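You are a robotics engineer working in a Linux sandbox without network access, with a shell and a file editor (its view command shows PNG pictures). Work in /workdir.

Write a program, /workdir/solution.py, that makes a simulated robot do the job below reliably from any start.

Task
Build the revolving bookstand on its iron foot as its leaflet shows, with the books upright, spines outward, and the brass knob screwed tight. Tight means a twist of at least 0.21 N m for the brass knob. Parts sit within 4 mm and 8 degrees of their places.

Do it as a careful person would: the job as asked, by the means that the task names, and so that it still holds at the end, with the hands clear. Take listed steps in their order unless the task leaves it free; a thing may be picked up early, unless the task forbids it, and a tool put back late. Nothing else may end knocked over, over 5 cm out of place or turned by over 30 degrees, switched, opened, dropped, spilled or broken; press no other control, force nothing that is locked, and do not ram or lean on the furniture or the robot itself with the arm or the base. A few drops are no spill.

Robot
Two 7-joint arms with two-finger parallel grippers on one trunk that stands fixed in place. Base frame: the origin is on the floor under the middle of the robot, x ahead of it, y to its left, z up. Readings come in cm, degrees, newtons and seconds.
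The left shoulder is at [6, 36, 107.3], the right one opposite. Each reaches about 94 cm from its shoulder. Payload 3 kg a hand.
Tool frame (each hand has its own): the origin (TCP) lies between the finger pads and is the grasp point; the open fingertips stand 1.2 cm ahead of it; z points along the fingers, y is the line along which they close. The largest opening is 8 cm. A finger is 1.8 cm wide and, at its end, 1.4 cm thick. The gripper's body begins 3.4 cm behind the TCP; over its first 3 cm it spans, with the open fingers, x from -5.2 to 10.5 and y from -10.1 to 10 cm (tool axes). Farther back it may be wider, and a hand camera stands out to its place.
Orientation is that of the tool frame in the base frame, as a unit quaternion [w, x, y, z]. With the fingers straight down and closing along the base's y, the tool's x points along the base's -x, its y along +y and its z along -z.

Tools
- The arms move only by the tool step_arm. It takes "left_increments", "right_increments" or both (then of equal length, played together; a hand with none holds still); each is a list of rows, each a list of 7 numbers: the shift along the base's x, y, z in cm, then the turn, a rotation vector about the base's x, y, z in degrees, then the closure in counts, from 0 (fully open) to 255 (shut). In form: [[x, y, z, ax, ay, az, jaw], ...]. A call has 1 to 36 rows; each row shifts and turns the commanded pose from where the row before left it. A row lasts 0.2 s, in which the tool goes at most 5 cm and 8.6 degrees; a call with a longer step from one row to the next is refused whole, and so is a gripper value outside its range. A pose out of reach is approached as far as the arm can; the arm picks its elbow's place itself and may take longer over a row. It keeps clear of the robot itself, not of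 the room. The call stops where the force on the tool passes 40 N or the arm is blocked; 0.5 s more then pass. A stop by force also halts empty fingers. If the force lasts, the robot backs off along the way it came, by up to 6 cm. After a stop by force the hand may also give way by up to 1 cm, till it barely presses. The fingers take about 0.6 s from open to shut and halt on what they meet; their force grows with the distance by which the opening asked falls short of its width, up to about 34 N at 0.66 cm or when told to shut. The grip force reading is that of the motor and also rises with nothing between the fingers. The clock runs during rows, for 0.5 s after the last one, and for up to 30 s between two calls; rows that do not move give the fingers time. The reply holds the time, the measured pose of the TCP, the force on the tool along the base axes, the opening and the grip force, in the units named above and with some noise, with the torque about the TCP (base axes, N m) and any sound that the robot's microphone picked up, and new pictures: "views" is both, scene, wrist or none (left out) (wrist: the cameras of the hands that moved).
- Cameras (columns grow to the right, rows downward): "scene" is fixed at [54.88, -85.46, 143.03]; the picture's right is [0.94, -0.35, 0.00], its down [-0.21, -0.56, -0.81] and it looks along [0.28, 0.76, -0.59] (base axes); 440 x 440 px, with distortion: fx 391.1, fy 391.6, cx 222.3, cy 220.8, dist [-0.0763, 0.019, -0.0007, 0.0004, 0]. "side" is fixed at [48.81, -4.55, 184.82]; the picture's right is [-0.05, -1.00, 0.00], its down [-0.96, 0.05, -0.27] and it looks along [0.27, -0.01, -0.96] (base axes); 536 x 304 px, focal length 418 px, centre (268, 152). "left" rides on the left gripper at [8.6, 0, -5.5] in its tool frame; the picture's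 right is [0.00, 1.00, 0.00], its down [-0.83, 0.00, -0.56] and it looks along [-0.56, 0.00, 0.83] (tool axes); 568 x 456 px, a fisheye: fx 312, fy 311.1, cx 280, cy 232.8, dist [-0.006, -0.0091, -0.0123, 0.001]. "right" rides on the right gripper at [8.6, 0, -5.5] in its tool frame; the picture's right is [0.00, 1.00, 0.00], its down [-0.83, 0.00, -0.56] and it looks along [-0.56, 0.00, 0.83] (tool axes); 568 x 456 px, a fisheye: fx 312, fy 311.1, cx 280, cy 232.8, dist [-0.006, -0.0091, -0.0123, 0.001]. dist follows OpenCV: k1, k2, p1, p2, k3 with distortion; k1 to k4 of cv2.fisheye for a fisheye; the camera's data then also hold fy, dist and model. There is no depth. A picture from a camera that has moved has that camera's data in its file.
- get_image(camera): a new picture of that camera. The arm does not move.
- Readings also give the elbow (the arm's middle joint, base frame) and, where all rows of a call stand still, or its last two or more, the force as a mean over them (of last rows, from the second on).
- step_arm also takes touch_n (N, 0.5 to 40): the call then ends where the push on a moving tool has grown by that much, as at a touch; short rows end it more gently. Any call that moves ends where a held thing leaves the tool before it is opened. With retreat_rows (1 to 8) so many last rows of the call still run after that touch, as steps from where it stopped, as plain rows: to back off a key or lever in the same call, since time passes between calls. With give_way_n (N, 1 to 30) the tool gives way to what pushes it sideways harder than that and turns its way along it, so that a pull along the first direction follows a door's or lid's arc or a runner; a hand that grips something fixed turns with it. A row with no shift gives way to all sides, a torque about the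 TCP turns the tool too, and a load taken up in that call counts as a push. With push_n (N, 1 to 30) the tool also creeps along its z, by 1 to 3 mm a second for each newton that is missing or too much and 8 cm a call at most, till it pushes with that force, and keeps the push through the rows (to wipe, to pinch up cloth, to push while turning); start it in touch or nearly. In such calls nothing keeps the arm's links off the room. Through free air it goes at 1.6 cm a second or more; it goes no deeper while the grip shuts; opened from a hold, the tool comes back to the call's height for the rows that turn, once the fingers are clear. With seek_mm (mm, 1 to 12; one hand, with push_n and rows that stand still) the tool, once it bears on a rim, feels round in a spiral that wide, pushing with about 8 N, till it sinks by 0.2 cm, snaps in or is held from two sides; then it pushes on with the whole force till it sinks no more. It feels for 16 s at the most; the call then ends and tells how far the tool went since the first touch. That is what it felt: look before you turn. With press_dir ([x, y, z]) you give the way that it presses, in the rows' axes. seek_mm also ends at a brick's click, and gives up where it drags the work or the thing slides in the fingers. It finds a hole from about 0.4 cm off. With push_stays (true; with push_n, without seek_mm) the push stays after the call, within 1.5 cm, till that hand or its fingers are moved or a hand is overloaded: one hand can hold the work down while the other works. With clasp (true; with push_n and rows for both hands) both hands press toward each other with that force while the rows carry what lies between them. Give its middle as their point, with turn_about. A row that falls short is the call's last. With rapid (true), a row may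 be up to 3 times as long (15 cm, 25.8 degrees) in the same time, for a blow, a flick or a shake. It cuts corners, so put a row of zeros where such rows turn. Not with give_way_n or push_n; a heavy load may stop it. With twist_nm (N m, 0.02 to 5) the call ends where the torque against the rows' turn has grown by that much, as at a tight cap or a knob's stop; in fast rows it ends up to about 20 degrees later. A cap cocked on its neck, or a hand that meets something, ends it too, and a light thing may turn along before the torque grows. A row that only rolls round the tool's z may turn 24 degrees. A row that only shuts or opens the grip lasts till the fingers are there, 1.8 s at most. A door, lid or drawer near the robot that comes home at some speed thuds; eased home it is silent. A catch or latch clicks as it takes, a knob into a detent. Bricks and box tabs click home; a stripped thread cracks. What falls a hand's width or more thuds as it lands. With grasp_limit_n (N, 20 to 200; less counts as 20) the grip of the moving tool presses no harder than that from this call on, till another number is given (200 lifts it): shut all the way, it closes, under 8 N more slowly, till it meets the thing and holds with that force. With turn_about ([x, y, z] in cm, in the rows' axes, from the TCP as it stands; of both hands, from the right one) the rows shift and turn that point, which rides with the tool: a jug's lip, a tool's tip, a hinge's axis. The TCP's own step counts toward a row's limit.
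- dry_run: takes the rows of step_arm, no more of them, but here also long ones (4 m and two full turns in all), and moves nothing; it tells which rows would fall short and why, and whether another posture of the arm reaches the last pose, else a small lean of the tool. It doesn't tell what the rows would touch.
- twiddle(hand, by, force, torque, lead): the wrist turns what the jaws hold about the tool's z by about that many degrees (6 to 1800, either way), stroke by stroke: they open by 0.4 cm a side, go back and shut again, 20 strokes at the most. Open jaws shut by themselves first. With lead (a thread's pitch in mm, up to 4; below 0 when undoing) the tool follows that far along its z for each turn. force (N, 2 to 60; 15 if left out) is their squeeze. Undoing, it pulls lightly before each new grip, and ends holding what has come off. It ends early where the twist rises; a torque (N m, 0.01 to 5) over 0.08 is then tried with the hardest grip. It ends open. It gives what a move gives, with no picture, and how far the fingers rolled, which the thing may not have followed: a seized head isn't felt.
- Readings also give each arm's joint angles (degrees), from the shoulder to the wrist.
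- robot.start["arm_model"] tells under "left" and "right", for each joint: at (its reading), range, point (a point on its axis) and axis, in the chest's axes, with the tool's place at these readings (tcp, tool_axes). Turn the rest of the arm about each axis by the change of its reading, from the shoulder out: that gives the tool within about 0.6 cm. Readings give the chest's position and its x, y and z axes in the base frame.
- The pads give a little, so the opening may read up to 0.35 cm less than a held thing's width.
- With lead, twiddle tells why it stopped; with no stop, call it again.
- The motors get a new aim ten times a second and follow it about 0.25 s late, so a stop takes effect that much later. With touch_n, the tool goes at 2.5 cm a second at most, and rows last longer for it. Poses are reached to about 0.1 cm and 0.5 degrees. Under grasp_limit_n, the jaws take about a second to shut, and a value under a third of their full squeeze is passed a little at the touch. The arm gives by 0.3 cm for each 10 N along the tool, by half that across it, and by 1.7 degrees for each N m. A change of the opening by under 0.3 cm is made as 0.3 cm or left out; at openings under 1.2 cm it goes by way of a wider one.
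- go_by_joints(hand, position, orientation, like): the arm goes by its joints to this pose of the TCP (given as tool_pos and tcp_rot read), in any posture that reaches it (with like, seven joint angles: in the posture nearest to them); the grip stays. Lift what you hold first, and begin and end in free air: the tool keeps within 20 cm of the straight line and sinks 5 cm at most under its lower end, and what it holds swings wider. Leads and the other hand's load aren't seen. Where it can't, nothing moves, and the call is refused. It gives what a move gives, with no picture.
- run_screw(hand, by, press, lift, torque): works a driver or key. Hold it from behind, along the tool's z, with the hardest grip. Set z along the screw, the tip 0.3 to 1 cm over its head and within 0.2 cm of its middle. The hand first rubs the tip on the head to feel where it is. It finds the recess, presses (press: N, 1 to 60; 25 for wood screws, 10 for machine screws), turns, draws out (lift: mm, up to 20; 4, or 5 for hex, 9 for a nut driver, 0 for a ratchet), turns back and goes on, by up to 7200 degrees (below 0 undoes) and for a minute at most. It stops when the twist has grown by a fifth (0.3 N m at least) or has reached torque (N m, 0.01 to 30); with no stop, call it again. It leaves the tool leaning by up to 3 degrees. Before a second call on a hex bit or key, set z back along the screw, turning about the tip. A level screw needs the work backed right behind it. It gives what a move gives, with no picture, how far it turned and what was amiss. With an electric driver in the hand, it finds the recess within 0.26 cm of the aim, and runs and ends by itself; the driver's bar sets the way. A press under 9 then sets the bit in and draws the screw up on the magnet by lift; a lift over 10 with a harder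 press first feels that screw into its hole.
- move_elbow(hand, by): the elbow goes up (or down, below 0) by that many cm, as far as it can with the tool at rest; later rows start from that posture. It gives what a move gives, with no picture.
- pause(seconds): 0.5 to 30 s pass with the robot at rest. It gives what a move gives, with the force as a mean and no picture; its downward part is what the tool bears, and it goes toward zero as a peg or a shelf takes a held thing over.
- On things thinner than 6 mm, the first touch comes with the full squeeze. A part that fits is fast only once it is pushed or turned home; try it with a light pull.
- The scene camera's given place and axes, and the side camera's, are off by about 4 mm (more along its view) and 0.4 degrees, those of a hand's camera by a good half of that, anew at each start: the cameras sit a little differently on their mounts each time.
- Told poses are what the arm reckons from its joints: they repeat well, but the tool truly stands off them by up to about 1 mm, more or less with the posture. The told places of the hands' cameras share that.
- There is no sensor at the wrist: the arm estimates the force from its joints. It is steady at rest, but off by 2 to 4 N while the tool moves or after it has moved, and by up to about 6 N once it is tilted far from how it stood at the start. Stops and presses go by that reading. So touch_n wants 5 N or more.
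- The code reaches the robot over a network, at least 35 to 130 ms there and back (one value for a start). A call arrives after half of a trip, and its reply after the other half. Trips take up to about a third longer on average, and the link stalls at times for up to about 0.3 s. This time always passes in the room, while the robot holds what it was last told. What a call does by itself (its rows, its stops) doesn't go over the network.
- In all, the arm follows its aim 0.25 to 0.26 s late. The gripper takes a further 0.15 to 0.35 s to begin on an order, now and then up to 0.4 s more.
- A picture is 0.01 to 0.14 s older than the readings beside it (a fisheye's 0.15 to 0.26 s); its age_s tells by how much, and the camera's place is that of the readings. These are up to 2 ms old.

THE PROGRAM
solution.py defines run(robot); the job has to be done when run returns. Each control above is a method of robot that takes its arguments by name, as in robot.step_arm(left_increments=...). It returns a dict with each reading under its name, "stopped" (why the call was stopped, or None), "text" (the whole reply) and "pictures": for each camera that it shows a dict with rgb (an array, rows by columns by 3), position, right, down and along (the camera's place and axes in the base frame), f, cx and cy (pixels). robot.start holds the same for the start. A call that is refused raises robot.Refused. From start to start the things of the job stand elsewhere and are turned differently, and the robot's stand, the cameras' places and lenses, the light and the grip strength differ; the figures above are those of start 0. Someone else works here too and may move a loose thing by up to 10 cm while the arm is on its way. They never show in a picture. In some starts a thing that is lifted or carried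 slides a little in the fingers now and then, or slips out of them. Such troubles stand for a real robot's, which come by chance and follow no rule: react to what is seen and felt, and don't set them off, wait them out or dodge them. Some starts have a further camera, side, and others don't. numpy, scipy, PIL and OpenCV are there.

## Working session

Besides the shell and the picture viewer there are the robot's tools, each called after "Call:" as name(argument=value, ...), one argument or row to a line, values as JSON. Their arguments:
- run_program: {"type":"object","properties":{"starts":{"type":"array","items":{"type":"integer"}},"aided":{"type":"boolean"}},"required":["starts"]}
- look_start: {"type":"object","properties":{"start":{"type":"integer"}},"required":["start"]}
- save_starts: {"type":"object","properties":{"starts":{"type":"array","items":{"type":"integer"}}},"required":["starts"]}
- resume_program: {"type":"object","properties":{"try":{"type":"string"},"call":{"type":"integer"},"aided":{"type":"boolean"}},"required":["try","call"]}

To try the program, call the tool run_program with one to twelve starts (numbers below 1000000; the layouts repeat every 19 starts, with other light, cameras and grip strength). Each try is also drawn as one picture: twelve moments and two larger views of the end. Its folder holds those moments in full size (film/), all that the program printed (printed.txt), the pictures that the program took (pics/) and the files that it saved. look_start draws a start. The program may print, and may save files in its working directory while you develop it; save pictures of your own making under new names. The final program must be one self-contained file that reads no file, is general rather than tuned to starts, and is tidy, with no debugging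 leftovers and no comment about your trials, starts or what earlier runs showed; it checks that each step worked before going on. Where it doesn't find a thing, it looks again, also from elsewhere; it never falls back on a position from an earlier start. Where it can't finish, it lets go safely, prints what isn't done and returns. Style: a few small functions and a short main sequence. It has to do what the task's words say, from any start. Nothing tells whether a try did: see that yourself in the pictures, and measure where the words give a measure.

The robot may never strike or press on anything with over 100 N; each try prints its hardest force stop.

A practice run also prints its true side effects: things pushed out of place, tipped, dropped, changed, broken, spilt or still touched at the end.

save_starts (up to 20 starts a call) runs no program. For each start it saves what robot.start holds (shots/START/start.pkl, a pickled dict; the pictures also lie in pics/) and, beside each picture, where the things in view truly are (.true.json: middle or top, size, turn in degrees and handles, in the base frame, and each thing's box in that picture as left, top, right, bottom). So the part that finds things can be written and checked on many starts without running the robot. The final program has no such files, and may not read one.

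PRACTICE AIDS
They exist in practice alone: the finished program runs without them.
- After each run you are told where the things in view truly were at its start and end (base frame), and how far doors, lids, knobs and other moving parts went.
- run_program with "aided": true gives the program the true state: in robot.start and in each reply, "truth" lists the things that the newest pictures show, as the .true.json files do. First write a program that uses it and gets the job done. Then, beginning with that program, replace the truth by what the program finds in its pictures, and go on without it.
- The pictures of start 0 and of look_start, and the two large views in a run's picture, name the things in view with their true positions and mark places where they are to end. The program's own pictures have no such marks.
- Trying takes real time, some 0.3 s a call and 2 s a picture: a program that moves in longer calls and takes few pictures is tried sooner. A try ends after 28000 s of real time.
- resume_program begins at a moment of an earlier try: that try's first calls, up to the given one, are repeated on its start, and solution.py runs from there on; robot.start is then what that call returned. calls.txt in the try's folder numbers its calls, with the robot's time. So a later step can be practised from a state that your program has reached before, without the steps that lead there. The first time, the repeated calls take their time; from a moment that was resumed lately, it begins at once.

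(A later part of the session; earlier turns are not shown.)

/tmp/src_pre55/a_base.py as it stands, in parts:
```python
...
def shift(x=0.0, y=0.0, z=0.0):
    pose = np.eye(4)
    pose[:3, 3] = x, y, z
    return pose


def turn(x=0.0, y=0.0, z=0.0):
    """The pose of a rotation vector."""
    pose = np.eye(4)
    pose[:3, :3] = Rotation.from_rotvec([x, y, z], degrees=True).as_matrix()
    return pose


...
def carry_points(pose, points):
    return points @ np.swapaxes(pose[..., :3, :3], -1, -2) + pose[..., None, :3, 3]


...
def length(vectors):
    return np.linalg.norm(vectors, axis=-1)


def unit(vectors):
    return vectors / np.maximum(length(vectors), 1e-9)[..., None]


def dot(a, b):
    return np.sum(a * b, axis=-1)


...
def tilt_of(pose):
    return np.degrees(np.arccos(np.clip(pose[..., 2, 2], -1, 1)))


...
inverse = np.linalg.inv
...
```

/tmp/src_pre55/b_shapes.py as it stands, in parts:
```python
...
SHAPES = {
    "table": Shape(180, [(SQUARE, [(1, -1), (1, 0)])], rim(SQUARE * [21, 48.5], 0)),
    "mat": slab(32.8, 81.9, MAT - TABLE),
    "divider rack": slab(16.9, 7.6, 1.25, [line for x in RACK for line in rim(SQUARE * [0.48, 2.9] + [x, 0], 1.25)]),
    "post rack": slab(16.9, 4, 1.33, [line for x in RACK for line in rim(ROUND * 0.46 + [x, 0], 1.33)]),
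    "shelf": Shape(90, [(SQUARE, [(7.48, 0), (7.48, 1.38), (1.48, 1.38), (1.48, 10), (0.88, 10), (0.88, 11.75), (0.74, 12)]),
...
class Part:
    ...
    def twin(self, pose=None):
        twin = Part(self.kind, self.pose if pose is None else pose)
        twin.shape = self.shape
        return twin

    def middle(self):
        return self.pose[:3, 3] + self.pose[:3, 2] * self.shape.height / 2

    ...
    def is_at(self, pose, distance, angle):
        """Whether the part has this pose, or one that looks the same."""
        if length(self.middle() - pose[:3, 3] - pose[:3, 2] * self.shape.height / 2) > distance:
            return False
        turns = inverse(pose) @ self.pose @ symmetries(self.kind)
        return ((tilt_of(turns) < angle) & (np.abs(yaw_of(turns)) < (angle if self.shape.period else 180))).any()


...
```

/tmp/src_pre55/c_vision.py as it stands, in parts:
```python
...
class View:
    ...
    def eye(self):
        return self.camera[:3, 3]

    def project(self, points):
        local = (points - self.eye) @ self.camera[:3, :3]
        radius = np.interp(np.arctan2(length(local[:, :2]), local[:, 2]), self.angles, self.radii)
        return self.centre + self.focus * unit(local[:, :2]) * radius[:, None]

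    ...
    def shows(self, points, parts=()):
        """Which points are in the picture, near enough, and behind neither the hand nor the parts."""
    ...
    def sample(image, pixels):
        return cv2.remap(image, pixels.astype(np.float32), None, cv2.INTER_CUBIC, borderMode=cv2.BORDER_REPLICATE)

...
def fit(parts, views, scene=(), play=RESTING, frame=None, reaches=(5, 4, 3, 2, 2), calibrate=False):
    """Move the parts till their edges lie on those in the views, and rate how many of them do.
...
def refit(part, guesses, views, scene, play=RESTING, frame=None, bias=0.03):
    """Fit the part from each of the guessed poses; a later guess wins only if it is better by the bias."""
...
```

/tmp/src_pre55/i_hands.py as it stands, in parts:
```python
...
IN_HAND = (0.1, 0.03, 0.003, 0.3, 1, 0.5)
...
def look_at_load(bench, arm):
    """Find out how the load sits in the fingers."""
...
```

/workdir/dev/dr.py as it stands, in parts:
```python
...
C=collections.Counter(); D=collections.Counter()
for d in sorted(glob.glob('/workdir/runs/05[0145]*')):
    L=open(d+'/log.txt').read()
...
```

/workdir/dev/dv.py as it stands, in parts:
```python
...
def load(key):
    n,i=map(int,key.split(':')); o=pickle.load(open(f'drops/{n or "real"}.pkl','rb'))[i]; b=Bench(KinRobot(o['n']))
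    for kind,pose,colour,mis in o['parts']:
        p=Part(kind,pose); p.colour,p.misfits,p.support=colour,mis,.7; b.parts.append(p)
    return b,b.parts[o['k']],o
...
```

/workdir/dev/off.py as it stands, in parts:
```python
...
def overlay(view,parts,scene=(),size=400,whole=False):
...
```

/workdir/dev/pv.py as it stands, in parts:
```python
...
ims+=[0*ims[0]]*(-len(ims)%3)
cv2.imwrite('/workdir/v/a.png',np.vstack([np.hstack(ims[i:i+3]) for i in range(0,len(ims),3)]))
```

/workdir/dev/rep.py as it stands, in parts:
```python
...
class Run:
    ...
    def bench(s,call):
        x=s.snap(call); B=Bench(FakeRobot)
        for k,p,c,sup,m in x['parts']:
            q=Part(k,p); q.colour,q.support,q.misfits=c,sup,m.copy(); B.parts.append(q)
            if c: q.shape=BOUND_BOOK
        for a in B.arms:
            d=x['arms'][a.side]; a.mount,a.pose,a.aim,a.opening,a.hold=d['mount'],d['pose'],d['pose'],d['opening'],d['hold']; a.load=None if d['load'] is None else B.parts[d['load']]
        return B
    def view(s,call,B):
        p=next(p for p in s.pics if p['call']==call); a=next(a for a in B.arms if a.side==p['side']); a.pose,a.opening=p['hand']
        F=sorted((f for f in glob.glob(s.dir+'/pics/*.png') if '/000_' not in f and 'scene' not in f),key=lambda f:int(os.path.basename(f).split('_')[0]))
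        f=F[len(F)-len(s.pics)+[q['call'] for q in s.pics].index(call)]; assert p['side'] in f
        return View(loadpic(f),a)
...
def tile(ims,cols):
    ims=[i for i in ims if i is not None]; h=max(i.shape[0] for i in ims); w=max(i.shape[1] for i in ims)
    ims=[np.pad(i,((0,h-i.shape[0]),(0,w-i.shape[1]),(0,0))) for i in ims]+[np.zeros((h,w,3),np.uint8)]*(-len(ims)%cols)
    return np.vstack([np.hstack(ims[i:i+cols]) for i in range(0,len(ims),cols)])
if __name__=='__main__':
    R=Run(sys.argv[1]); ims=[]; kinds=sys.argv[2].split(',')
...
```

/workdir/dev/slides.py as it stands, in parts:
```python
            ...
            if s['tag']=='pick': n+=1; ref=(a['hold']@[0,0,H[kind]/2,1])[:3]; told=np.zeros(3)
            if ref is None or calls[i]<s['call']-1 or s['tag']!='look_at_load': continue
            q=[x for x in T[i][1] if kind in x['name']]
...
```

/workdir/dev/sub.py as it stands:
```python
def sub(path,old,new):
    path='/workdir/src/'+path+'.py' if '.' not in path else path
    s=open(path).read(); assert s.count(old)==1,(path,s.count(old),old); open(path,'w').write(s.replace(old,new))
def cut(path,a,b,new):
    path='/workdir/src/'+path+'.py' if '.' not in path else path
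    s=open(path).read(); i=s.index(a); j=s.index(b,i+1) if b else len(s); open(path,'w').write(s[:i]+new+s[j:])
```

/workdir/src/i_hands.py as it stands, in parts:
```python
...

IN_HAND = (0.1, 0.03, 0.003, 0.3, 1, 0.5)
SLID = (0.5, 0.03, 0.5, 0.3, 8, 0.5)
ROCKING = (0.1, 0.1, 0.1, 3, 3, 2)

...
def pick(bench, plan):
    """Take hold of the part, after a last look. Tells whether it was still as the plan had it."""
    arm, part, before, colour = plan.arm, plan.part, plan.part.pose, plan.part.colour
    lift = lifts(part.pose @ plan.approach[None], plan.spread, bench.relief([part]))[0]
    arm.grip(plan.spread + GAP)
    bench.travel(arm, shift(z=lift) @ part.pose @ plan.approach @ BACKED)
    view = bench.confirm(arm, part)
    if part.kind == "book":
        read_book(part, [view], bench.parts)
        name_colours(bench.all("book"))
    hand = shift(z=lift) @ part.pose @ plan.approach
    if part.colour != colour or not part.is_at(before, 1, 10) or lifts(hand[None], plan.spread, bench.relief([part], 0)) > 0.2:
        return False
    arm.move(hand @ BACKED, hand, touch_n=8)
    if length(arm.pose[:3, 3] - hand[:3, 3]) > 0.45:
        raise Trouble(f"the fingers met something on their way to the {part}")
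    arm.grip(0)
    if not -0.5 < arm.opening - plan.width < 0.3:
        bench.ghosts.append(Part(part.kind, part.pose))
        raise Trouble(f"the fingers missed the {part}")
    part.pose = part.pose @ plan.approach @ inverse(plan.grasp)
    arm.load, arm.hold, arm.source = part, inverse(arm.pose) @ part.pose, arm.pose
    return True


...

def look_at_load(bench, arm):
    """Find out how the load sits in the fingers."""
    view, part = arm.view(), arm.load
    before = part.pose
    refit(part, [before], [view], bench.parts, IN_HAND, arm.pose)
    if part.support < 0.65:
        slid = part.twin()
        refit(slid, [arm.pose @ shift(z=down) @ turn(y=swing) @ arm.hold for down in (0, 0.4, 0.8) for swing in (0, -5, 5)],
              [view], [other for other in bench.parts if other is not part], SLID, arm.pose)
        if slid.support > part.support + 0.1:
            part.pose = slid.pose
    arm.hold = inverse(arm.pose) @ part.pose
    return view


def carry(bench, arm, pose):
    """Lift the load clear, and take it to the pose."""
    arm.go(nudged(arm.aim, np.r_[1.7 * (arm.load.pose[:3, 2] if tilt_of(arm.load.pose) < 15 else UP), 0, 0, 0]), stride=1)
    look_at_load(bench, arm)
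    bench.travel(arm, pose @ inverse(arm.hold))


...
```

```bash
cd /workdir/dev && head -30 off.py | cut -c1-200; ls ../keep; for d in ../keep/05*; do echo -n "$(ls $d/pics/*.png | wc -l) "; done; cat ../src/e_books.py | head -40; cat /tmp/rall_d.out | tail -3
```

```text
"""offline helpers"""
import sys,os,glob,json,pickle,subprocess,time
sys.path.insert(0,'/workdir/dev')
subprocess.run(['/workdir/dev/build.sh','/tmp/lib_%d.py'%os.getpid()]); exec(compile(open('/tmp/lib_%d.py'%os.getpid()).read(),'/tmp/lib_%d.py'%os.getpid(),'exec'))
from cam import loadpic
from mont import mont
np.set_printoptions(precision=2,suppress=True,linewidth=160)
class FakeRobot:
    start=pickle.load(open('/workdir/shots/0/start.pkl','rb'))
def _camtool():
    p=FakeRobot.start['pictures']['left']; a=Arm(FakeRobot,'left'); return inverse(a.pose)@View(p,a).told
CAMTOOL=_camtool()
def loadviews(files,opening=8,arms=None):
    arms=arms or {s:Arm(FakeRobot,s) for s in('left','right')}; V=[]
    for f in files:
        a=arms['left' if 'left' in os.path.basename(f) else 'right']; p=loadpic(f); a.opening=opening
        v=View(p,a); v.hand=v.told@inverse(CAMTOOL); v.file=f; V.append(v)
    return V,arms
def survey_files(n): return [f for f in sorted(glob.glob(f'/workdir/runs/0[12][90]_start{38+n%19}/pics/*.png')) if '/000_' not in f]
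def truth(n):
    T={}
    for f in glob.glob(f'/workdir/shots/{n%19}/pics/*.true.json'):
        t=json.load(open(f)); t=t['things'] if isinstance(t,dict) else t
        for x in t: T[(x['name'],tuple(x['centre']))]=x
    return list(T.values())
def overlay(view,parts,scene=(),size=400,whole=False):
    uv=[view.project(carry_points(parts[i].pose,p)) for i,v,p,t,w in visible_edges(parts,[view],scene)]
    if not uv and not whole: return None
    uv=np.vstack(uv) if uv else np.zeros((0,2))
    if whole: k=size/568; A=np.array([[k,0,0],[0,k,0]]); dim=(size,int(456*k))
023_start19
026_start1
026_start19
027_start19
028_start19
033_start19
034_start77
034_start78
034_start79
034_start80
042_start77
045_start77
050_start77
050_start78
050_start79
050_start80
051_start78
051_start80
051_start81
051_start82
051_start83
051_start84
052_start77
054_start85
054_start86
054_start87
054_start88
054_start89
054_start90
055_start90
055_start91
055_start92
055_start93
055_start94
055_start95
213 205 173 172 218 210 166 154 211 163 5 177 183 188 205 286 425 175 305 176 179 337 266 

# ---------------------------------------------------------------- telling books apart

COVER = patch([-1.6, -0.8, 0, 0.8, 1.6], 1.5, [1.2, 1.8, 4.0, 6.1, 6.6])
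SPINE = patch(2.75, [-0.7, 0.7], np.linspace(1.2, 6.6, 8))
TITLE = np.r_[patch(np.linspace(-1.2, 1.2, 9), 1.5, 5.1), patch([-0.1, 0, 0.1], 1.5, [2.75, 2.9, 3.05])]

# Logarithms of red over green, blue over green and brightness: the cloths in the leaflet's order, then paper.
COLOURS = ["red", "blue", "yellow", "green"]
TINTS = np.array([(0.8, 0, 3.7), (-0.18, 0.48, 3.85), (0.22, -0.95, 4.1), (-0.25, -0.24, 3.65), (0.04, -0.07, 4.55)])


def bound_book():
    """A book's shape in full, its spine facing along x: covers, the paper between them, and bands on the spine."""
    x, y, z = np.eye(3)
    quarter = np.array([((-2.72, 1.49, 3.78), (2.72, 1.49, 3.78), y, z), ((-2.52, 1.31, 3.78), (2.43, 1.31, 3.78), z, z),
                        ((2.72, 1.49, 0), (2.72, 1.49, 3.78), x, y), ((-2.72, 1.49, 0), (-2.72, 1.49, 3.78), -x, y),
                        ((-2.52, 1.31, 0), (-2.52, 1.31, 3.66), -x, -x), ((-2.52, 0, 3.66), (-2.52, 1.31, 3.66), -x, z),
                        ((2.72, 0, 3.78), (2.72, 1.49, 3.78), x, z), ((2.43, 0, 3.76), (2.43, 1.31, 3.76), z, z),
                        ((2.72, 0, 3.24), (2.72, 1.4, 3.24), x, x), ((2.72, 0, 2.77), (2.72, 1.4, 2.77), x, x)])
    lines = np.vstack([quarter * (1, side, end) for side in (1, -1) for end in (1, -1)])
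    lines[:, :2, 2] += 3.8
    shape = slab(5.45, 2.95, 7.6, lines, True)
    shape.cores[0, 1] -= (0.25, 0.05, 0.15)
    return shape


BOUND_BOOK = bound_book()


def sightings(views, scene, pose, points, axis):
    """For each view of a face: how good the view is, and the white-balanced colours (NaN where hidden)."""
    points = carry_points(pose, points)
    for view in views:
        sight = view.eye - points.mean(0)
        facing = unit(sight) @ pose[:3, axis]
        shown = view.shows(points, scene) if facing > 0.15 else np.zeros(1)
        if shown.mean() > 0.3:
            yield (shown.mean() * (25 * facing / length(sight)) ** 2,
```

```bash
cd /workdir/dev && cat > sl.py <<'E'
"""dataset of looks at a load, with the truth"""
from rep import *
def looks(pattern='05[0145]',per=2):
    for d in sorted(glob.glob(f'/workdir/keep/{pattern}*')):
        R=Run(os.path.basename(d)); T=R.truths
        if not T: continue
        calls=np.array([c for c,_ in T]); ref=None; pc={p['call'] for p in R.pics}
        for s in R.snaps:
            for side,a in s['arms'].items():
                if a['load'] is None: continue
                kind=s['parts'][a['load']][0]; m=[0,0,SHAPES[kind].height/2,1]
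                if s['tag']=='pick': ref=a['hold']; k=0
                if ref is None or s['tag']!='look_at_load' or s['call'] not in pc: continue
                k+=1
                if k>per: continue
                i=np.searchsorted(calls,s['call'],'right')-1; mid=(a['pose']@ref@m)[:3]
                q=[x for x in T[i][1] if kind in x['name'] and np.linalg.norm(x['centre']-mid)<2.6] if calls[i]>=s['call']-1 else []
                true=np.subtract(min(q,key=lambda x:np.linalg.norm(x['centre']-mid))['centre'],mid) if q else None
                yield R,s['call'],side,kind,ref,true,k
def setup(R,call,side,ref):
    B=R.bench(call); v=R.view(call,B); a=v.arm; a.hold=ref; a.load.pose=a.pose@ref; a.view=lambda:v
    return B,a,v
if __name__=='__main__':
    n=0
    for R,call,side,kind,ref,true,k in looks():
        slid=true is not None and true[2]<-0.22; n+=1
        if not slid and n%22: continue
        B,a,v=setup(R,call,side,ref); others=[q for q in B.parts if q is not a.load]; prof=[]; t=time.time()
        for z in np.arange(-0.3,2.2,0.15):
            q=a.load.twin(shift(z=-z)@a.load.pose); fit([q],[v],others,(0.15,0.03,0.05,0.3,3,0.5),a.pose); prof.append(q.support)
        print(os.path.basename(R.dir)[1:].replace('start',''),call,kind[:3],k,'%.2f'%-true[2] if true is not None else '?','%.2f'%(np.argmax(prof)*.15-.3),' '.join('%2.0f'%(100*p) for p in prof),'%.1fs'%(time.time()-t))
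E
python3 sl.py 2>&1 | sort -k3,3 -k5,5n | head -70
```

```text
55_91 554 boo 2 -0.08 -0.15 65 69 68 59 50 43 50 40 40 33 32 23 18 19 22 18 22 0.4s
55_90 36 boo 1 -0.05 0.15 46 53 54 61 55 57 36 35 30 31 33 31 28 26 23 21 19 0.3s
50_77 547 boo 2 -0.04 0.15 53 69 74 76 56 55 35 43 47 39 32 25 26 24 22 21 24 0.3s
50_78 444 boo 1 -0.04 0.00 78 89 90 82 51 50 54 54 43 33 29 17 17 17 21 21 22 0.3s
50_79 521 boo 1 -0.04 0.15 57 68 84 85 76 59 56 51 52 47 41 39 28 28 27 28 27 0.3s
55_92 521 boo 1 -0.03 0.00 41 75 76 64 54 37 35 33 23 24 22 25 24 32 40 42 43 0.3s
55_95 768 boo 1 -0.02 0.00 54 75 83 67 59 54 55 46 39 41 40 26 26 23 17 21 27 0.3s
51_78 517 boo 1 ? 0.00 63 60 78 70 65 50 50 52 41 39 35 32 25 17 18 20 25 0.3s
51_83 53 boo 1 0.00 0.30 45 47 49 47 58 58 37 36 29 29 32 29 25 23 23 22 18 0.2s
51_83 583 boo 2 0.00 0.00 40 71 77 74 59 31 31 29 34 33 29 18 26 24 21 27 28 0.2s
54_87 457 boo 2 -0.00 0.00 56 76 78 66 47 49 52 51 42 36 36 31 18 19 20 21 20 0.5s
54_89 618 boo 1 ? 0.15 55 63 67 73 50 51 50 44 41 40 37 22 19 17 18 18 18 0.3s
54_90 350 boo 1 0.01 0.15 53 80 85 86 75 46 51 57 47 42 34 23 17 19 20 23 22 0.4s
54_85 421 boo 1 0.02 0.00 57 64 88 81 53 52 48 56 47 46 39 29 22 21 26 26 24 0.3s
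55_94 752 boo 2 0.02 0.00 56 71 78 77 59 46 47 51 41 40 35 28 22 18 18 20 19 0.4s
51_80 316 boo 2 0.03 0.00 61 58 80 69 62 59 51 52 47 41 37 31 29 20 21 21 20 0.5s
51_84 486 boo 1 0.03 0.00 58 67 76 75 62 48 36 38 39 36 32 28 25 27 29 30 28 0.4s
55_93 396 boo 1 0.03 0.00 63 79 80 71 47 45 53 42 41 36 35 18 15 17 19 20 21 0.3s
55_90 508 boo 1 0.05 0.00 45 51 66 64 43 44 48 40 39 40 37 22 23 22 15 20 23 0.3s
55_91 213 boo 2 0.06 -0.15 49 58 52 50 35 30 27 23 23 22 23 26 31 26 30 17 15 0.3s
54_90 112 boo 1 0.07 0.15 59 71 80 83 54 44 44 48 48 39 33 32 29 30 28 31 30 0.2s
51_78 586 boo 2 0.30 0.30 44 52 56 64 76 68 58 51 48 43 44 41 31 26 25 22 16 0.3s
51_84 488 boo 2 1.30 1.35 25 24 26 29 32 34 34 37 47 63 72 73 63 45 42 34 33 0.3s
51_84 518 boo 2 1.35 0.75 34 32 36 34 33 36 49 57 51 48 52 42 43 33 40 39 37 0.3s
55_91 123 boo 2 1.42 1.05 20 21 22 22 27 30 29 27 32 37 36 33 34 27 16 28 27 0.5s
55_94 160 boo 1 1.67 1.65 16 17 20 30 30 39 39 34 36 36 44 39 64 72 63 46 40 0.3s
51_84 428 boo 2 1.69 1.65 27 28 25 21 27 31 31 30 34 39 55 67 72 76 71 61 60 0.4s
55_94 165 boo 2 1.69 1.65 19 20 25 30 29 43 42 41 40 44 53 44 71 80 72 54 44 0.4s
51_84 425 boo 1 1.74 1.20 22 18 20 26 24 25 26 26 29 34 48 48 47 43 45 36 29 0.3s
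51_84 183 div 1 -0.04 0.00 57 79 81 80 74 72 67 54 62 63 57 53 52 48 49 49 48 0.2s
54_87 199 div 2 -0.04 0.15 56 73 71 74 68 67 63 57 63 58 47 47 42 42 45 41 39 0.2s
54_89 263 div 1 -0.02 0.00 64 74 80 77 68 66 59 59 55 58 56 58 52 50 48 48 52 0.2s
55_93 165 div 1 -0.01 -0.15 79 83 81 79 65 63 65 56 58 53 50 48 46 50 53 51 45 0.2s
51_78 221 div 1 0.00 0.00 58 66 87 65 60 54 45 41 23 28 27 26 22 24 27 27 21 0.2s
51_81 472 div 2 0.01 0.00 78 86 87 75 73 61 58 63 66 56 58 56 54 48 46 43 41 0.3s
50_80 285 div 1 0.03 0.00 63 78 85 78 63 66 59 56 59 53 53 54 56 54 54 50 49 0.2s
54_85 162 div 1 0.03 0.00 72 83 88 80 72 68 64 63 64 58 54 60 58 57 56 58 54 0.3s
54_89 267 div 2 0.31 0.45 60 68 72 80 85 88 73 72 75 59 55 57 48 48 49 49 48 0.2s
54_89 329 div 2 0.33 0.45 61 70 72 81 83 85 73 72 68 54 59 56 62 54 51 47 45 0.3s
55_95 240 div 2 0.36 0.45 53 66 71 79 81 82 65 69 71 69 65 52 55 53 51 52 53 0.2s
51_83 114 div 2 0.37 0.30 59 71 73 83 87 83 80 73 71 68 59 51 54 47 46 45 44 0.2s
51_82 96 div 2 0.63 0.15 59 58 61 75 69 65 73 73 63 59 58 41 39 45 49 46 35 0.2s
50_80 151 div 2 0.66 0.75 48 53 63 73 73 80 82 82 78 71 73 63 58 62 58 59 55 0.2s
51_78 239 div 2 0.72 0.75 53 61 59 67 73 74 80 85 76 69 66 62 56 55 55 51 43 0.2s
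51_81 87 foo 1 -0.00 -0.15 70 71 71 69 47 47 43 28 27 25 25 24 23 20 21 19 18 0.4s
55_95 67 foo 1 0.01 0.00 52 64 68 66 58 42 29 23 24 23 24 25 28 22 21 12 12 0.2s
55_92 36 foo 1 0.03 0.15 32 42 60 61 24 21 23 24 28 16 11 10 13  9 11  8  9 0.3s
54_89 71 foo 1 2.00 1.80 13 15 17 18 21 23 23 31 31 37 41 43 56 70 70 70 66 0.3s
50_78 736 kno 1 ? -0.15 29 59 59 39 17  4 11 11 11 13 16 17 17 13 14  8 10 0.3s
54_86 148 kno 1 ? 0.00 29 66 67 40 12  5 12 15  8  9 20 13 14  6  4  6  9 0.3s
54_88 698 kno 2 ? 0.00 17 31 65 64 33 28 14 12 16 20 15 13 19 17 16 12 11 0.4s
50_79 258 pos 1 -0.04 -0.15 52 69 69 67 49 37 44 45 45 39 38 36 35 34 27 31 33 0.2s
54_88 330 pos 2 -0.00 -0.15 53 68 68 65 53 51 50 52 33 29 31 30 30 29 27 23 23 0.3s
55_90 254 pos 1 -0.00 -0.15 44 59 58 51 39 34 40 42 36 33 33 33 33 34 29 19 35 0.4s
50_77 274 pos 2 0.02 -0.15 42 62 60 59 43 41 41 28 28 28 30 32 33 31 29 29 27 0.4s
55_92 255 pos 1 0.02 -0.15 54 72 71 69 56 53 48 41 49 40 44 42 41 40 39 27 38 0.2s
55_95 504 pos 1 0.02 0.00 53 72 73 60 57 55 51 39 39 38 37 39 38 37 35 27 31 0.2s
55_94 528 pos 2 0.04 0.00 42 52 56 49 43 36 35 36 37 32 26 27 29 29 28 28 25 0.2s
51_83 332 pos 2 0.05 0.00 44 49 51 50 49 44 45 45 45 46 46 47 46 40 41 39 26 0.3s
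54_86 392 pos 1 0.22 0.00 59 66 67 67 54 50 48 37 39 42 43 40 36 35 37 33 30 0.3s
54_86 395 pos 2 0.33 0.15 44 44 45 60 59 55 45 44 39 39 37 38 36 33 31 28 27 0.2s
51_80 93 she 2 -0.10 -0.15 75 78 78 78 65 42 39 35 31 32 34 32 32 30 28 27 25 0.7s
54_88 92 she 2 -0.05 0.00 73 73 73 72 68 63 40 32 33 31 30 31 31 31 32 31 30 0.6s
55_94 103 she 1 0.01 -0.15 68 73 73 72 70 65 36 34 34 33 29 29 27 27 28 28 28 0.7s
50_78 109 she 2 0.05 0.00 75 79 80 80 80 74 48 40 40 38 37 36 29 26 25 29 28 0.5s
51_84 74 she 2 0.53 0.75 36 35 37 63 75 76 76 76 75 71 56 41 39 38 34 31 31 0.5s
```

```bash
cd /workdir/dev && cat > sl2.py <<'E'
from sl import *
def entry(eye, rays, pose, boxes, margin):
    back = inverse(pose); start = carry_points(back, eye[None]); rays = (rays @ back[:3,:3].T + 1e-9)[:, None]
    low, high = ((boxes[:, 0] + side * (boxes[:, 1] + margin) - start) / rays for side in (-1, 1))
    enter, leave = np.minimum(low, high).max(-1), np.maximum(low, high).min(-1)
    return np.where((enter < leave) & (enter > 0), enter, np.inf).min(1)
def marks(view, part):
    pixels, slopes = view.edge_pixels
    cloud = part.cloud(); cloud = cloud[view.shows(cloud, [part])]
    rays = view.rays(pixels)
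    gap, idx = spatial.cKDTree(unit(cloud - view.eye)).query(rays)
    depth = length(cloud - view.eye)[idx]
    keep = gap * depth < 0.16
    ang = np.int32(np.round(np.arctan2(slopes[keep,1], slopes[keep,0]) / np.pi * 4)) % 4
    w = 1 / (np.bincount(ang, minlength=4) + 40)[ang]
    return carry_points(inverse(part.pose), view.eye + rays[keep] * depth[keep, None]), unit(slopes[keep]), w / w.sum()
def scores(view, poses, M):
    pts, g, w = M
    px = view.project(carry_points(poses, pts).reshape(-1, 3)).reshape(len(poses), -1, 2)
    E, S = view.edge_pixels
    img = np.ones(view.faint.shape, bool); img[E[:,1], E[:,0]] = False
    dirs = np.zeros((*view.faint.shape, 2)); dirs[E[:,1], E[:,0]] = unit(S)
    dist, near = ndimage.distance_transform_edt(img, return_indices=True)
    d = view.sample(np.float32(dist), px); u = cv2.remap(np.float32(dirs[tuple(near)]), np.float32(px), None, cv2.INTER_NEAREST)
    return (np.exp(-(d / 1.5) ** 2) * dot(u, g) ** 6) @ w
ZS=np.arange(-0.3,2.3,0.05); SW=np.arange(-8,8.1,0.5)
if __name__=='__main__':
    n=0; out=[]
    for R,call,side,kind,ref,true,k in looks():
        if k==1: first=(R,call,side,ref); t1=true; continue
        slid=true is not None and true[2]<-0.22; n+=1
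        if not slid and n%int(sys.argv[1]): continue
        if t1 is not None and t1[2]<-.3: continue
        B,a,v=setup(*first); fit([a.load],[v],B.parts,IN_HAND,a.pose); hold=inverse(a.pose)@a.load.pose; M=marks(v,a.load)
        B,a,v=setup(R,call,side,hold); others=[q for q in B.parts if q is not a.load]; prof=[]; t=time.time()
        poses=np.array([[shift(z=-z)@a.pose@turn(y=s)@hold for s in SW] for z in ZS])
        sc=scores(v,poses.reshape(-1,4,4),M).reshape(len(ZS),-1); i,j=np.unravel_index(sc.argmax(),sc.shape); t=time.time()-t
        for z in np.arange(0,2.2,0.1):
            q=a.load.twin(shift(z=-z)@a.load.pose); fit([q],[v],others,(0.02,0.03,0.003,0.3,1,0.5),a.pose); prof.append(q.support)
        print(os.path.basename(R.dir)[1:].replace('start',''),call,kind[:3],'%.2f'%-true[2] if true is not None else '?','| marks %d z %.2f sw %.1f %.2f vs %.2f |'%(len(M[0]),ZS[i],SW[j],sc.max(),sc[6].max()),'fit %.1f %.2f vs %.2f'%(np.argmax(prof)*.1,max(prof),prof[0]),'%.1fs'%t)
E
python3 sl2.py 9 2>&1 | sort -k3,3 -k4,4n | head -80
```

```text
51_80 39 boo -0.13 | marks 2593 z -0.05 sw -0.5 0.50 vs 0.43 | fit 0.1 0.70 vs 0.70 2.7s
55_92 97 boo -0.08 | marks 1553 z -0.00 sw 0.0 0.43 vs 0.43 | fit 0.0 0.81 vs 0.81 1.2s
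50_77 663 boo -0.05 | marks 2147 z -0.05 sw 0.0 0.51 vs 0.49 | fit 0.0 0.62 vs 0.62 1.6s
50_80 92 boo -0.05 | marks 2656 z -0.00 sw 0.0 0.51 vs 0.51 | fit 0.0 0.59 vs 0.59 1.8s
51_78 472 boo -0.05 | marks 2070 z -0.05 sw 0.0 0.60 vs 0.57 | fit 0.0 0.76 vs 0.76 2.4s
50_78 470 boo -0.04 | marks 1696 z -0.05 sw 0.0 0.78 vs 0.64 | fit 0.0 0.77 vs 0.77 1.6s
51_83 39 boo -0.04 | marks 2051 z -0.00 sw -0.5 0.59 vs 0.59 | fit 0.0 0.78 vs 0.78 1.6s
51_83 488 boo -0.03 | marks 2411 z -0.00 sw -0.5 0.29 vs 0.29 | fit 0.0 0.72 vs 0.72 2.9s
50_77 422 boo -0.01 | marks 2279 z -0.05 sw 0.0 0.55 vs 0.54 | fit 0.0 0.78 vs 0.78 2.3s
54_85 373 boo -0.01 | marks 2135 z -0.00 sw 0.0 0.49 vs 0.49 | fit 0.0 0.73 vs 0.73 1.8s
54_87 484 boo ? | marks 1999 z -0.00 sw 0.0 0.48 vs 0.48 | fit 0.1 0.78 vs 0.77 1.2s
54_87 54 boo ? | marks 1948 z -0.00 sw 0.0 0.56 vs 0.56 | fit 0.0 0.83 vs 0.83 1.7s
54_88 485 boo ? | marks 1771 z 0.05 sw 0.0 0.52 vs 0.42 | fit 0.0 0.76 vs 0.76 1.9s
54_89 621 boo ? | marks 1796 z -0.00 sw 0.0 0.56 vs 0.56 | fit 0.0 0.54 vs 0.54 1.7s
54_90 477 boo ? | marks 1923 z -0.00 sw 0.5 0.69 vs 0.69 | fit 0.1 0.75 vs 0.74 1.5s
55_90 485 boo ? | marks 1779 z -0.00 sw 0.0 0.55 vs 0.55 | fit 0.1 0.71 vs 0.66 1.8s
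55_91 809 boo ? | marks 3521 z -0.00 sw 0.0 0.38 vs 0.38 | fit 0.0 0.81 vs 0.81 2.9s
55_92 500 boo -0.00 | marks 1893 z -0.00 sw 0.0 0.54 vs 0.54 | fit 0.0 0.79 vs 0.79 2.9s
55_93 501 boo ? | marks 2224 z -0.05 sw 0.0 0.52 vs 0.47 | fit 0.0 0.77 vs 0.77 1.9s
55_94 145 boo ? | marks 2762 z -0.00 sw 0.0 0.44 vs 0.44 | fit 0.1 0.82 vs 0.81 2.5s
51_80 408 boo 0.01 | marks 3019 z -0.00 sw 0.0 0.41 vs 0.41 | fit 0.0 0.82 vs 0.82 2.6s
50_79 405 boo 0.02 | marks 1764 z 0.05 sw 0.5 0.67 vs 0.59 | fit 0.1 0.75 vs 0.74 2.0s
55_94 729 boo 0.02 | marks 2114 z 0.05 sw 0.5 0.57 vs 0.45 | fit 0.1 0.79 vs 0.72 1.7s
55_95 586 boo 0.02 | marks 2056 z 0.05 sw -0.5 0.64 vs 0.63 | fit 0.0 0.80 vs 0.80 2.3s
54_86 261 boo 0.04 | marks 2235 z 0.05 sw 0.0 0.53 vs 0.49 | fit 0.0 0.80 vs 0.80 2.1s
55_93 114 boo 0.05 | marks 1509 z -0.00 sw 0.5 0.38 vs 0.38 | fit 0.0 0.85 vs 0.85 2.1s
51_78 586 boo 0.30 | marks 2012 z -0.00 sw 0.0 0.60 vs 0.60 | fit 0.2 0.76 vs 0.56 1.5s
51_84 488 boo 1.30 | marks 2892 z 1.20 sw 1.0 0.31 vs 0.21 | fit 1.3 0.70 vs 0.26 2.6s
51_84 518 boo 1.35 | marks 3246 z 0.55 sw -8.0 0.24 vs 0.23 | fit 1.1 0.53 vs 0.34 2.7s
55_91 123 boo 1.42 | marks 1748 z 1.00 sw 3.5 0.21 vs 0.17 | fit 1.2 0.37 vs 0.20 1.3s
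50_77 236 div -0.07 | marks 1004 z -0.00 sw -0.5 0.43 vs 0.43 | fit 0.0 0.80 vs 0.80 1.3s
54_85 165 div -0.06 | marks 1051 z -0.00 sw 0.5 0.32 vs 0.32 | fit 0.0 0.80 vs 0.80 1.3s
51_81 131 div -0.05 | marks 952 z 0.05 sw 0.0 0.37 vs 0.37 | fit 0.0 0.90 vs 0.90 1.1s
51_81 533 div -0.05 | marks 840 z -0.05 sw 1.0 0.29 vs 0.29 | fit 0.0 0.86 vs 0.86 1.7s
50_79 202 div -0.02 | marks 804 z 0.05 sw -0.5 0.48 vs 0.45 | fit 0.1 0.67 vs 0.59 1.0s
54_87 268 div -0.02 | marks 654 z -0.05 sw -0.5 0.37 vs 0.36 | fit 0.0 0.74 vs 0.74 0.6s
50_78 248 div -0.00 | marks 1025 z -0.00 sw 0.0 0.41 vs 0.41 | fit 0.0 0.74 vs 0.74 1.4s
51_78 223 div 0.08 | marks 952 z -0.00 sw 0.0 0.50 vs 0.50 | fit 0.0 0.77 vs 0.77 0.9s
54_89 267 div 0.31 | marks 574 z 0.40 sw 0.0 0.38 vs 0.31 | fit 0.4 0.91 vs 0.72 0.4s
54_89 329 div 0.33 | marks 579 z -0.10 sw -8.0 0.21 vs 0.19 | fit 0.3 0.84 vs 0.71 0.8s
55_95 240 div 0.36 | marks 587 z 0.50 sw -0.5 0.38 vs 0.30 | fit 0.3 0.81 vs 0.69 0.7s
51_83 114 div 0.37 | marks 750 z 0.30 sw 0.0 0.29 vs 0.23 | fit 0.4 0.87 vs 0.72 0.8s
51_82 96 div 0.63 | marks 838 z 0.65 sw 0.0 0.30 vs 0.23 | fit 0.7 0.90 vs 0.62 0.9s
50_80 151 div 0.66 | marks 840 z 0.80 sw 2.0 0.33 vs 0.30 | fit 0.7 0.84 vs 0.62 0.7s
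51_78 239 div 0.72 | marks 447 z 0.85 sw 0.0 0.49 vs 0.38 | fit 0.7 0.84 vs 0.63 0.8s
54_88 73 foo -0.03 | marks 2577 z -0.05 sw -0.5 0.59 vs 0.57 | fit 0.0 0.61 vs 0.61 2.5s
54_90 72 foo 0.01 | marks 2572 z -0.15 sw -0.5 0.60 vs 0.44 | fit 0.0 0.52 vs 0.52 3.0s
55_91 172 foo 0.03 | marks 10088 z -0.05 sw 0.0 0.28 vs 0.27 | fit 0.0 0.52 vs 0.52 10.0s
51_83 732 kno ? | marks 1184 z -0.00 sw 0.0 0.37 vs 0.37 | fit 0.0 0.61 vs 0.61 1.4s
54_85 617 kno ? | marks 1287 z -0.05 sw -1.0 0.40 vs 0.40 | fit 0.0 0.65 vs 0.65 0.9s
55_95 863 kno ? | marks 1311 z -0.00 sw 0.5 0.32 vs 0.32 | fit 0.0 0.60 vs 0.60 1.4s
54_89 400 pos -0.07 | marks 509 z -0.00 sw 0.0 0.50 vs 0.50 | fit 0.0 0.58 vs 0.58 0.5s
55_92 278 pos -0.07 | marks 444 z 0.05 sw 0.0 0.47 vs 0.40 | fit 0.0 0.56 vs 0.56 0.5s
50_80 536 pos -0.06 | marks 1002 z -0.05 sw 0.0 0.34 vs 0.28 | fit 0.0 0.63 vs 0.63 0.8s
54_88 266 pos -0.03 | marks 793 z 0.05 sw -1.0 0.28 vs 0.28 | fit 0.0 0.63 vs 0.63 1.0s
54_90 263 pos -0.02 | marks 711 z -0.05 sw 0.0 0.31 vs 0.26 | fit 0.0 0.64 vs 0.64 0.7s
55_94 550 pos -0.02 | marks 580 z -0.00 sw 1.0 0.40 vs 0.40 | fit 0.0 0.61 vs 0.61 0.8s
51_80 216 pos 0.00 | marks 866 z -0.05 sw 0.0 0.39 vs 0.35 | fit 0.0 0.63 vs 0.63 0.9s
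51_84 308 pos 0.00 | marks 1036 z -0.05 sw 0.5 0.33 vs 0.29 | fit 0.0 0.55 vs 0.55 1.1s
51_83 238 pos 0.01 | marks 807 z -0.00 sw 0.0 0.37 vs 0.37 | fit 0.0 0.60 vs 0.60 0.9s
55_91 460 pos 0.02 | marks 808 z -0.05 sw 0.0 0.33 vs 0.27 | fit 0.0 0.62 vs 0.62 0.6s
55_90 279 pos 0.03 | marks 753 z -0.00 sw 0.0 0.31 vs 0.31 | fit 0.0 0.71 vs 0.71 0.8s
55_93 298 pos 0.03 | marks 521 z -0.00 sw 1.0 0.37 vs 0.37 | fit 0.0 0.63 vs 0.63 0.6s
54_86 395 pos 0.33 | marks 764 z 0.20 sw 0.0 0.35 vs 0.24 | fit 0.2 0.61 vs 0.45 0.9s
54_89 136 she -0.08 | marks 4411 z 0.05 sw 0.0 0.42 vs 0.38 | fit 0.1 0.76 vs 0.76 4.2s
55_90 93 she -0.01 | marks 4594 z -0.05 sw 0.0 0.52 vs 0.49 | fit 0.0 0.77 vs 0.77 4.2s
51_84 74 she 0.53 | marks 6049 z 0.60 sw 0.0 0.26 vs 0.18 | fit 0.6 0.76 vs 0.36 5.9s
50_78 716 top ? | marks 3561 z 0.50 sw 0.0 0.55 vs 0.21 | fit 0.4 0.74 vs 0.27 3.4s
55_94 1121 top ? | marks 4741 z -0.00 sw 0.0 0.48 vs 0.48 | fit 0.0 0.79 vs 0.79 4.3s
```

```bash
cd /workdir/dev && cat sub.py; cat > _e.py <<'E'
from sub import *
sub('i_hands','''IN_HAND = (0.1, 0.03, 0.003, 0.3, 1, 0.5)
SLID = (0.5, 0.03, 0.5, 0.3, 8, 0.5)
''','''TAKEN = (0.1, 0.03, 0.003, 0.3, 1, 0.5)
HELD = (0.02, 0.03, 0.003, 0.3, 1, 0.5)
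SLID = (0.3, 0.05, 0.3, 2, 5, 2)
''')
cut('i_hands','def look_at_load','def carry','''def look_at_load(bench, arm):
    """Find out how the load sits in the fingers: it may have slid, and swung as it did."""
    view, part, before = arm.view(), arm.load, arm.load.pose
    slides = np.array([shift(z=-down) for down in (0, -0.4, -0.3, -0.2, *np.arange(0.2, 2.1, 0.1))])
    refit(part, slides @ before, [view], bench.parts, HELD, arm.pose, 0.1)
    if part.support < 0.45 or not part.is_at(before, 0.3, 3):
        swung = np.vstack([slides[::2] @ arm.pose @ turn(y=swing) @ arm.hold for swing in (0, -4, 4, -9, 9)])
        refit(part, [part.pose, *swung], [view], bench.parts, SLID, arm.pose, 0.1)
    arm.hold = inverse(arm.pose) @ part.pose
    return view


''')
sub('i_hands','''    part.pose = part.pose @ plan.approach @ inverse(plan.grasp)
''','''    refit(part, [part.pose @ plan.approach @ inverse(plan.grasp)], [arm.view()], bench.parts, TAKEN, arm.pose)
''')
E
python3 _e.py; grep -n "IN_HAND" ../src/*.py *.py | cut -c1-100
cat > sl3.py <<'E'
from sl import *
n=0; ims=[]
for R,call,side,kind,ref,true,k in looks():
    if k==1: first=(R,call,side,ref); t1=true; continue
    slid=true is not None and true[2]<-0.22; n+=1
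    if not slid and n%int(sys.argv[1]): continue
    hold=ref
    if not(t1 is not None and t1[2]<-.2):
        B,a,v=setup(*first); fit([a.load],[v],B.parts,TAKEN,a.pose); hold=inverse(a.pose)@a.load.pose
    B,a,v=setup(R,call,side,hold); t=time.time(); m0=a.load.middle(); mref=(a.pose@ref@[0,0,a.load.shape.height/2,1])[:3]
    look_at_load(B,a); d=a.load.middle()-m0
    if slid or length(d)>.14:
        print(os.path.basename(R.dir)[1:].replace('start',''),call,kind[:3],true,a.load.middle()-mref,'tilt %.1f s%.2f %.1fs'%(tilt_of(a.load.pose),a.load.support,time.time()-t))
        if a.load.support<.66: ims.append(overlay(v,[a.load],B.parts,400))
print(n); cv2.imwrite('/workdir/v/a.png',tile(ims[:6],3))
E
python3 sl3.py 2 2>&1 | tail -50
```

```text
def sub(path,old,new):
    path='/workdir/src/'+path+'.py' if '.' not in path else path
    s=open(path).read(); assert s.count(old)==1,(path,s.count(old),old); open(path,'w').write(s.replace(old,new))
def cut(path,a,b,new):
    path='/workdir/src/'+path+'.py' if '.' not in path else path
    s=open(path).read(); i=s.index(a); j=s.index(b,i+1) if b else len(s); open(path,'w').write(s[:i]+new+s[j:])
_e.py:2:sub('i_hands','''IN_HAND = (0.1, 0.03, 0.003, 0.3, 1, 0.5)
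sl2.py:34:        B,a,v=setup(*first); fit([a.load],[v],B.parts,IN_HAND,a.pose); hold=inverse(a.pose
50_77 464 boo [ 0.59 -0.29  0.01] [-0.15  0.06 -0.51] tilt 4.0 s0.51 1.3s
50_78 86 foo [ 0.06 -0.09  0.07] [-0.01 -0.09  0.2 ] tilt 0.5 s0.66 0.3s
50_78 716 top None [-0.03  0.03 -0.44] tilt 0.5 s0.78 2.2s
50_80 151 div [-0.02 -0.03 -0.66] [-0.1  -0.04 -0.59] tilt 0.2 s0.85 1.0s
51_78 38 boo [-0.01 -0.16 -0.03] [-0.02  0.13  0.04] tilt 1.7 s0.77 0.3s
51_78 73 foo [-0.   -0.    0.03] [-0.   -0.03  0.2 ] tilt 0.3 s0.63 0.5s
51_78 239 div [ 0.02  0.07 -0.72] [ 0.17  0.15 -0.44] tilt 0.6 s0.76 1.1s
51_78 586 boo [ 0.07  0.07 -0.3 ] [ 0.06 -0.02 -0.22] tilt 1.0 s0.76 1.7s
51_82 96 div [-0.01  0.09 -0.63] [ 0.03  0.12 -0.72] tilt 0.8 s0.90 1.1s
51_83 114 div [-0.1   0.07 -0.37] [-0.07  0.06 -0.32] tilt 0.5 s0.88 1.1s
51_84 74 she [ 0.03 -0.09 -0.53] [-0.   -0.07 -0.6 ] tilt 0.5 s0.76 3.1s
51_84 428 boo [-0.06 -0.37 -1.69] [ 0.   -0.3  -1.82] tilt 4.7 s0.80 1.8s
51_84 488 boo [-0.03  0.14 -1.3 ] [-0.05  0.11 -1.32] tilt 0.3 s0.74 1.6s
51_84 518 boo [ 0.45 -0.26 -1.35] [ 0.19 -0.13 -1.26] tilt 1.3 s0.54 1.6s
54_86 395 pos [ 0.01 -0.06 -0.33] [ 0.02  0.05 -0.2 ] tilt 1.0 s0.60 0.4s
54_89 267 div [-0.   -0.03 -0.31] [ 0.08 -0.13 -0.28] tilt 0.8 s0.85 1.1s
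54_89 329 div [-0.04  0.02 -0.33] [ 0.09 -0.01 -0.25] tilt 1.0 s0.85 1.1s
55_91 123 boo [ 0.55  0.33 -1.42] [ 0.24  0.19 -1.33] tilt 3.9 s0.50 1.7s
55_94 165 boo [ 0.04 -0.09 -1.69] [ 0.06 -0.01 -1.71] tilt 4.0 s0.79 1.7s
55_95 240 div [-0.11  0.13 -0.36] [-0.16  0.1  -0.15] tilt 0.8 s0.80 1.1s
522
```

```bash
cd /workdir/dev && cat > _e.py <<'E'
from sub import *
cut('i_hands','def look_at_load','def carry','''def look_at_load(bench, arm):
    """Find out how the load sits in the fingers: it may have slid, and swung as it did."""
    view, part, swung = arm.view(), arm.load, arm.load.twin()
    refit(part, SLIDES @ part.pose, [view], bench.parts, HELD, arm.pose, 0.1)
    if part.support < 0.55:
        guesses = np.vstack([SLIDES[::2] @ arm.pose @ turn(y=swing) @ arm.hold for swing in (0, -4, 4, -9, 9)])
        refit(swung, guesses, [view], [other for other in bench.parts if other is not part], SWUNG, arm.pose)
        if swung.support > part.support + 0.1:
            part.pose, part.support = swung.pose, swung.support
    arm.hold = inverse(arm.pose) @ part.pose
    return view


''')
sub('i_hands','''SLID = (0.3, 0.05, 0.3, 2, 5, 2)
ROCKING = (0.1, 0.1, 0.1, 3, 3, 2)
''','''SWUNG = (0.3, 0.05, 0.3, 2, 5, 2)
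ROCKING = (0.1, 0.1, 0.1, 3, 3, 2)
SLIDES = np.array([shift(z=-down) for down in (0, -0.4, -0.3, -0.2, *np.arange(0.2, 2.1, 0.1))])
''')
E
python3 _e.py; python3 sl3.py 2 2>&1 | tail -50; cat /tmp/rall_d.out | tail
```

```text
50_77 380 boo [-0.14 -0.12 -0.05] [ 0.01  0.01 -0.34] tilt 1.8 s0.64 1.2s
50_77 464 boo [ 0.59 -0.29  0.01] [-0.15  0.06 -0.51] tilt 4.0 s0.51 1.5s
50_78 86 foo [ 0.06 -0.09  0.07] [-0.01 -0.09  0.2 ] tilt 0.5 s0.66 0.4s
50_78 716 top None [-0.04  0.04 -0.4 ] tilt 0.2 s0.74 0.5s
50_80 151 div [-0.02 -0.03 -0.66] [-0.06  0.01 -0.7 ] tilt 0.2 s0.84 0.4s
51_78 38 boo [-0.01 -0.16 -0.03] [-0.02  0.13  0.04] tilt 1.7 s0.77 0.4s
51_78 73 foo [-0.   -0.    0.03] [-0.   -0.03  0.2 ] tilt 0.3 s0.63 0.5s
51_78 239 div [ 0.02  0.07 -0.72] [ 0.05  0.02 -0.7 ] tilt 0.5 s0.84 0.3s
51_78 586 boo [ 0.07  0.07 -0.3 ] [ 0.02 -0.06 -0.3 ] tilt 0.6 s0.73 0.5s
51_82 96 div [-0.01  0.09 -0.63] [-0.01  0.11 -0.7 ] tilt 0.9 s0.90 0.2s
51_83 114 div [-0.1   0.07 -0.37] [-0.02  0.09 -0.4 ] tilt 0.2 s0.87 0.2s
51_84 74 she [ 0.03 -0.09 -0.53] [-0.01 -0.06 -0.6 ] tilt 0.5 s0.76 0.8s
51_84 428 boo [-0.06 -0.37 -1.69] [-0.   -0.15 -1.76] tilt 2.6 s0.63 0.3s
51_84 488 boo [-0.03  0.14 -1.3 ] [-0.04  0.09 -1.32] tilt 0.3 s0.70 0.4s
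51_84 518 boo [ 0.45 -0.26 -1.35] [ 0.15 -0.11 -1.2 ] tilt 1.9 s0.53 1.3s
54_86 245 boo [-0.04  0.09  0.01] [ 0.   -0.02  0.13] tilt 0.4 s0.72 1.4s
54_86 395 pos [ 0.01 -0.06 -0.33] [ 0.02  0.05 -0.2 ] tilt 1.0 s0.60 0.5s
54_89 267 div [-0.   -0.03 -0.31] [-0.05 -0.03 -0.4 ] tilt 0.5 s0.91 0.2s
54_89 329 div [-0.04  0.02 -0.33] [ 0.03 -0.01 -0.3 ] tilt 1.0 s0.84 0.3s
55_91 123 boo [ 0.55  0.33 -1.42] [ 0.08  0.14 -1.29] tilt 2.0 s0.37 1.5s
55_94 165 boo [ 0.04 -0.09 -1.69] [ 0.05 -0.01 -1.7 ] tilt 3.9 s0.80 0.4s
55_95 240 div [-0.11  0.13 -0.36] [-0.09  0.04 -0.3 ] tilt 0.5 s0.81 0.2s
522
```

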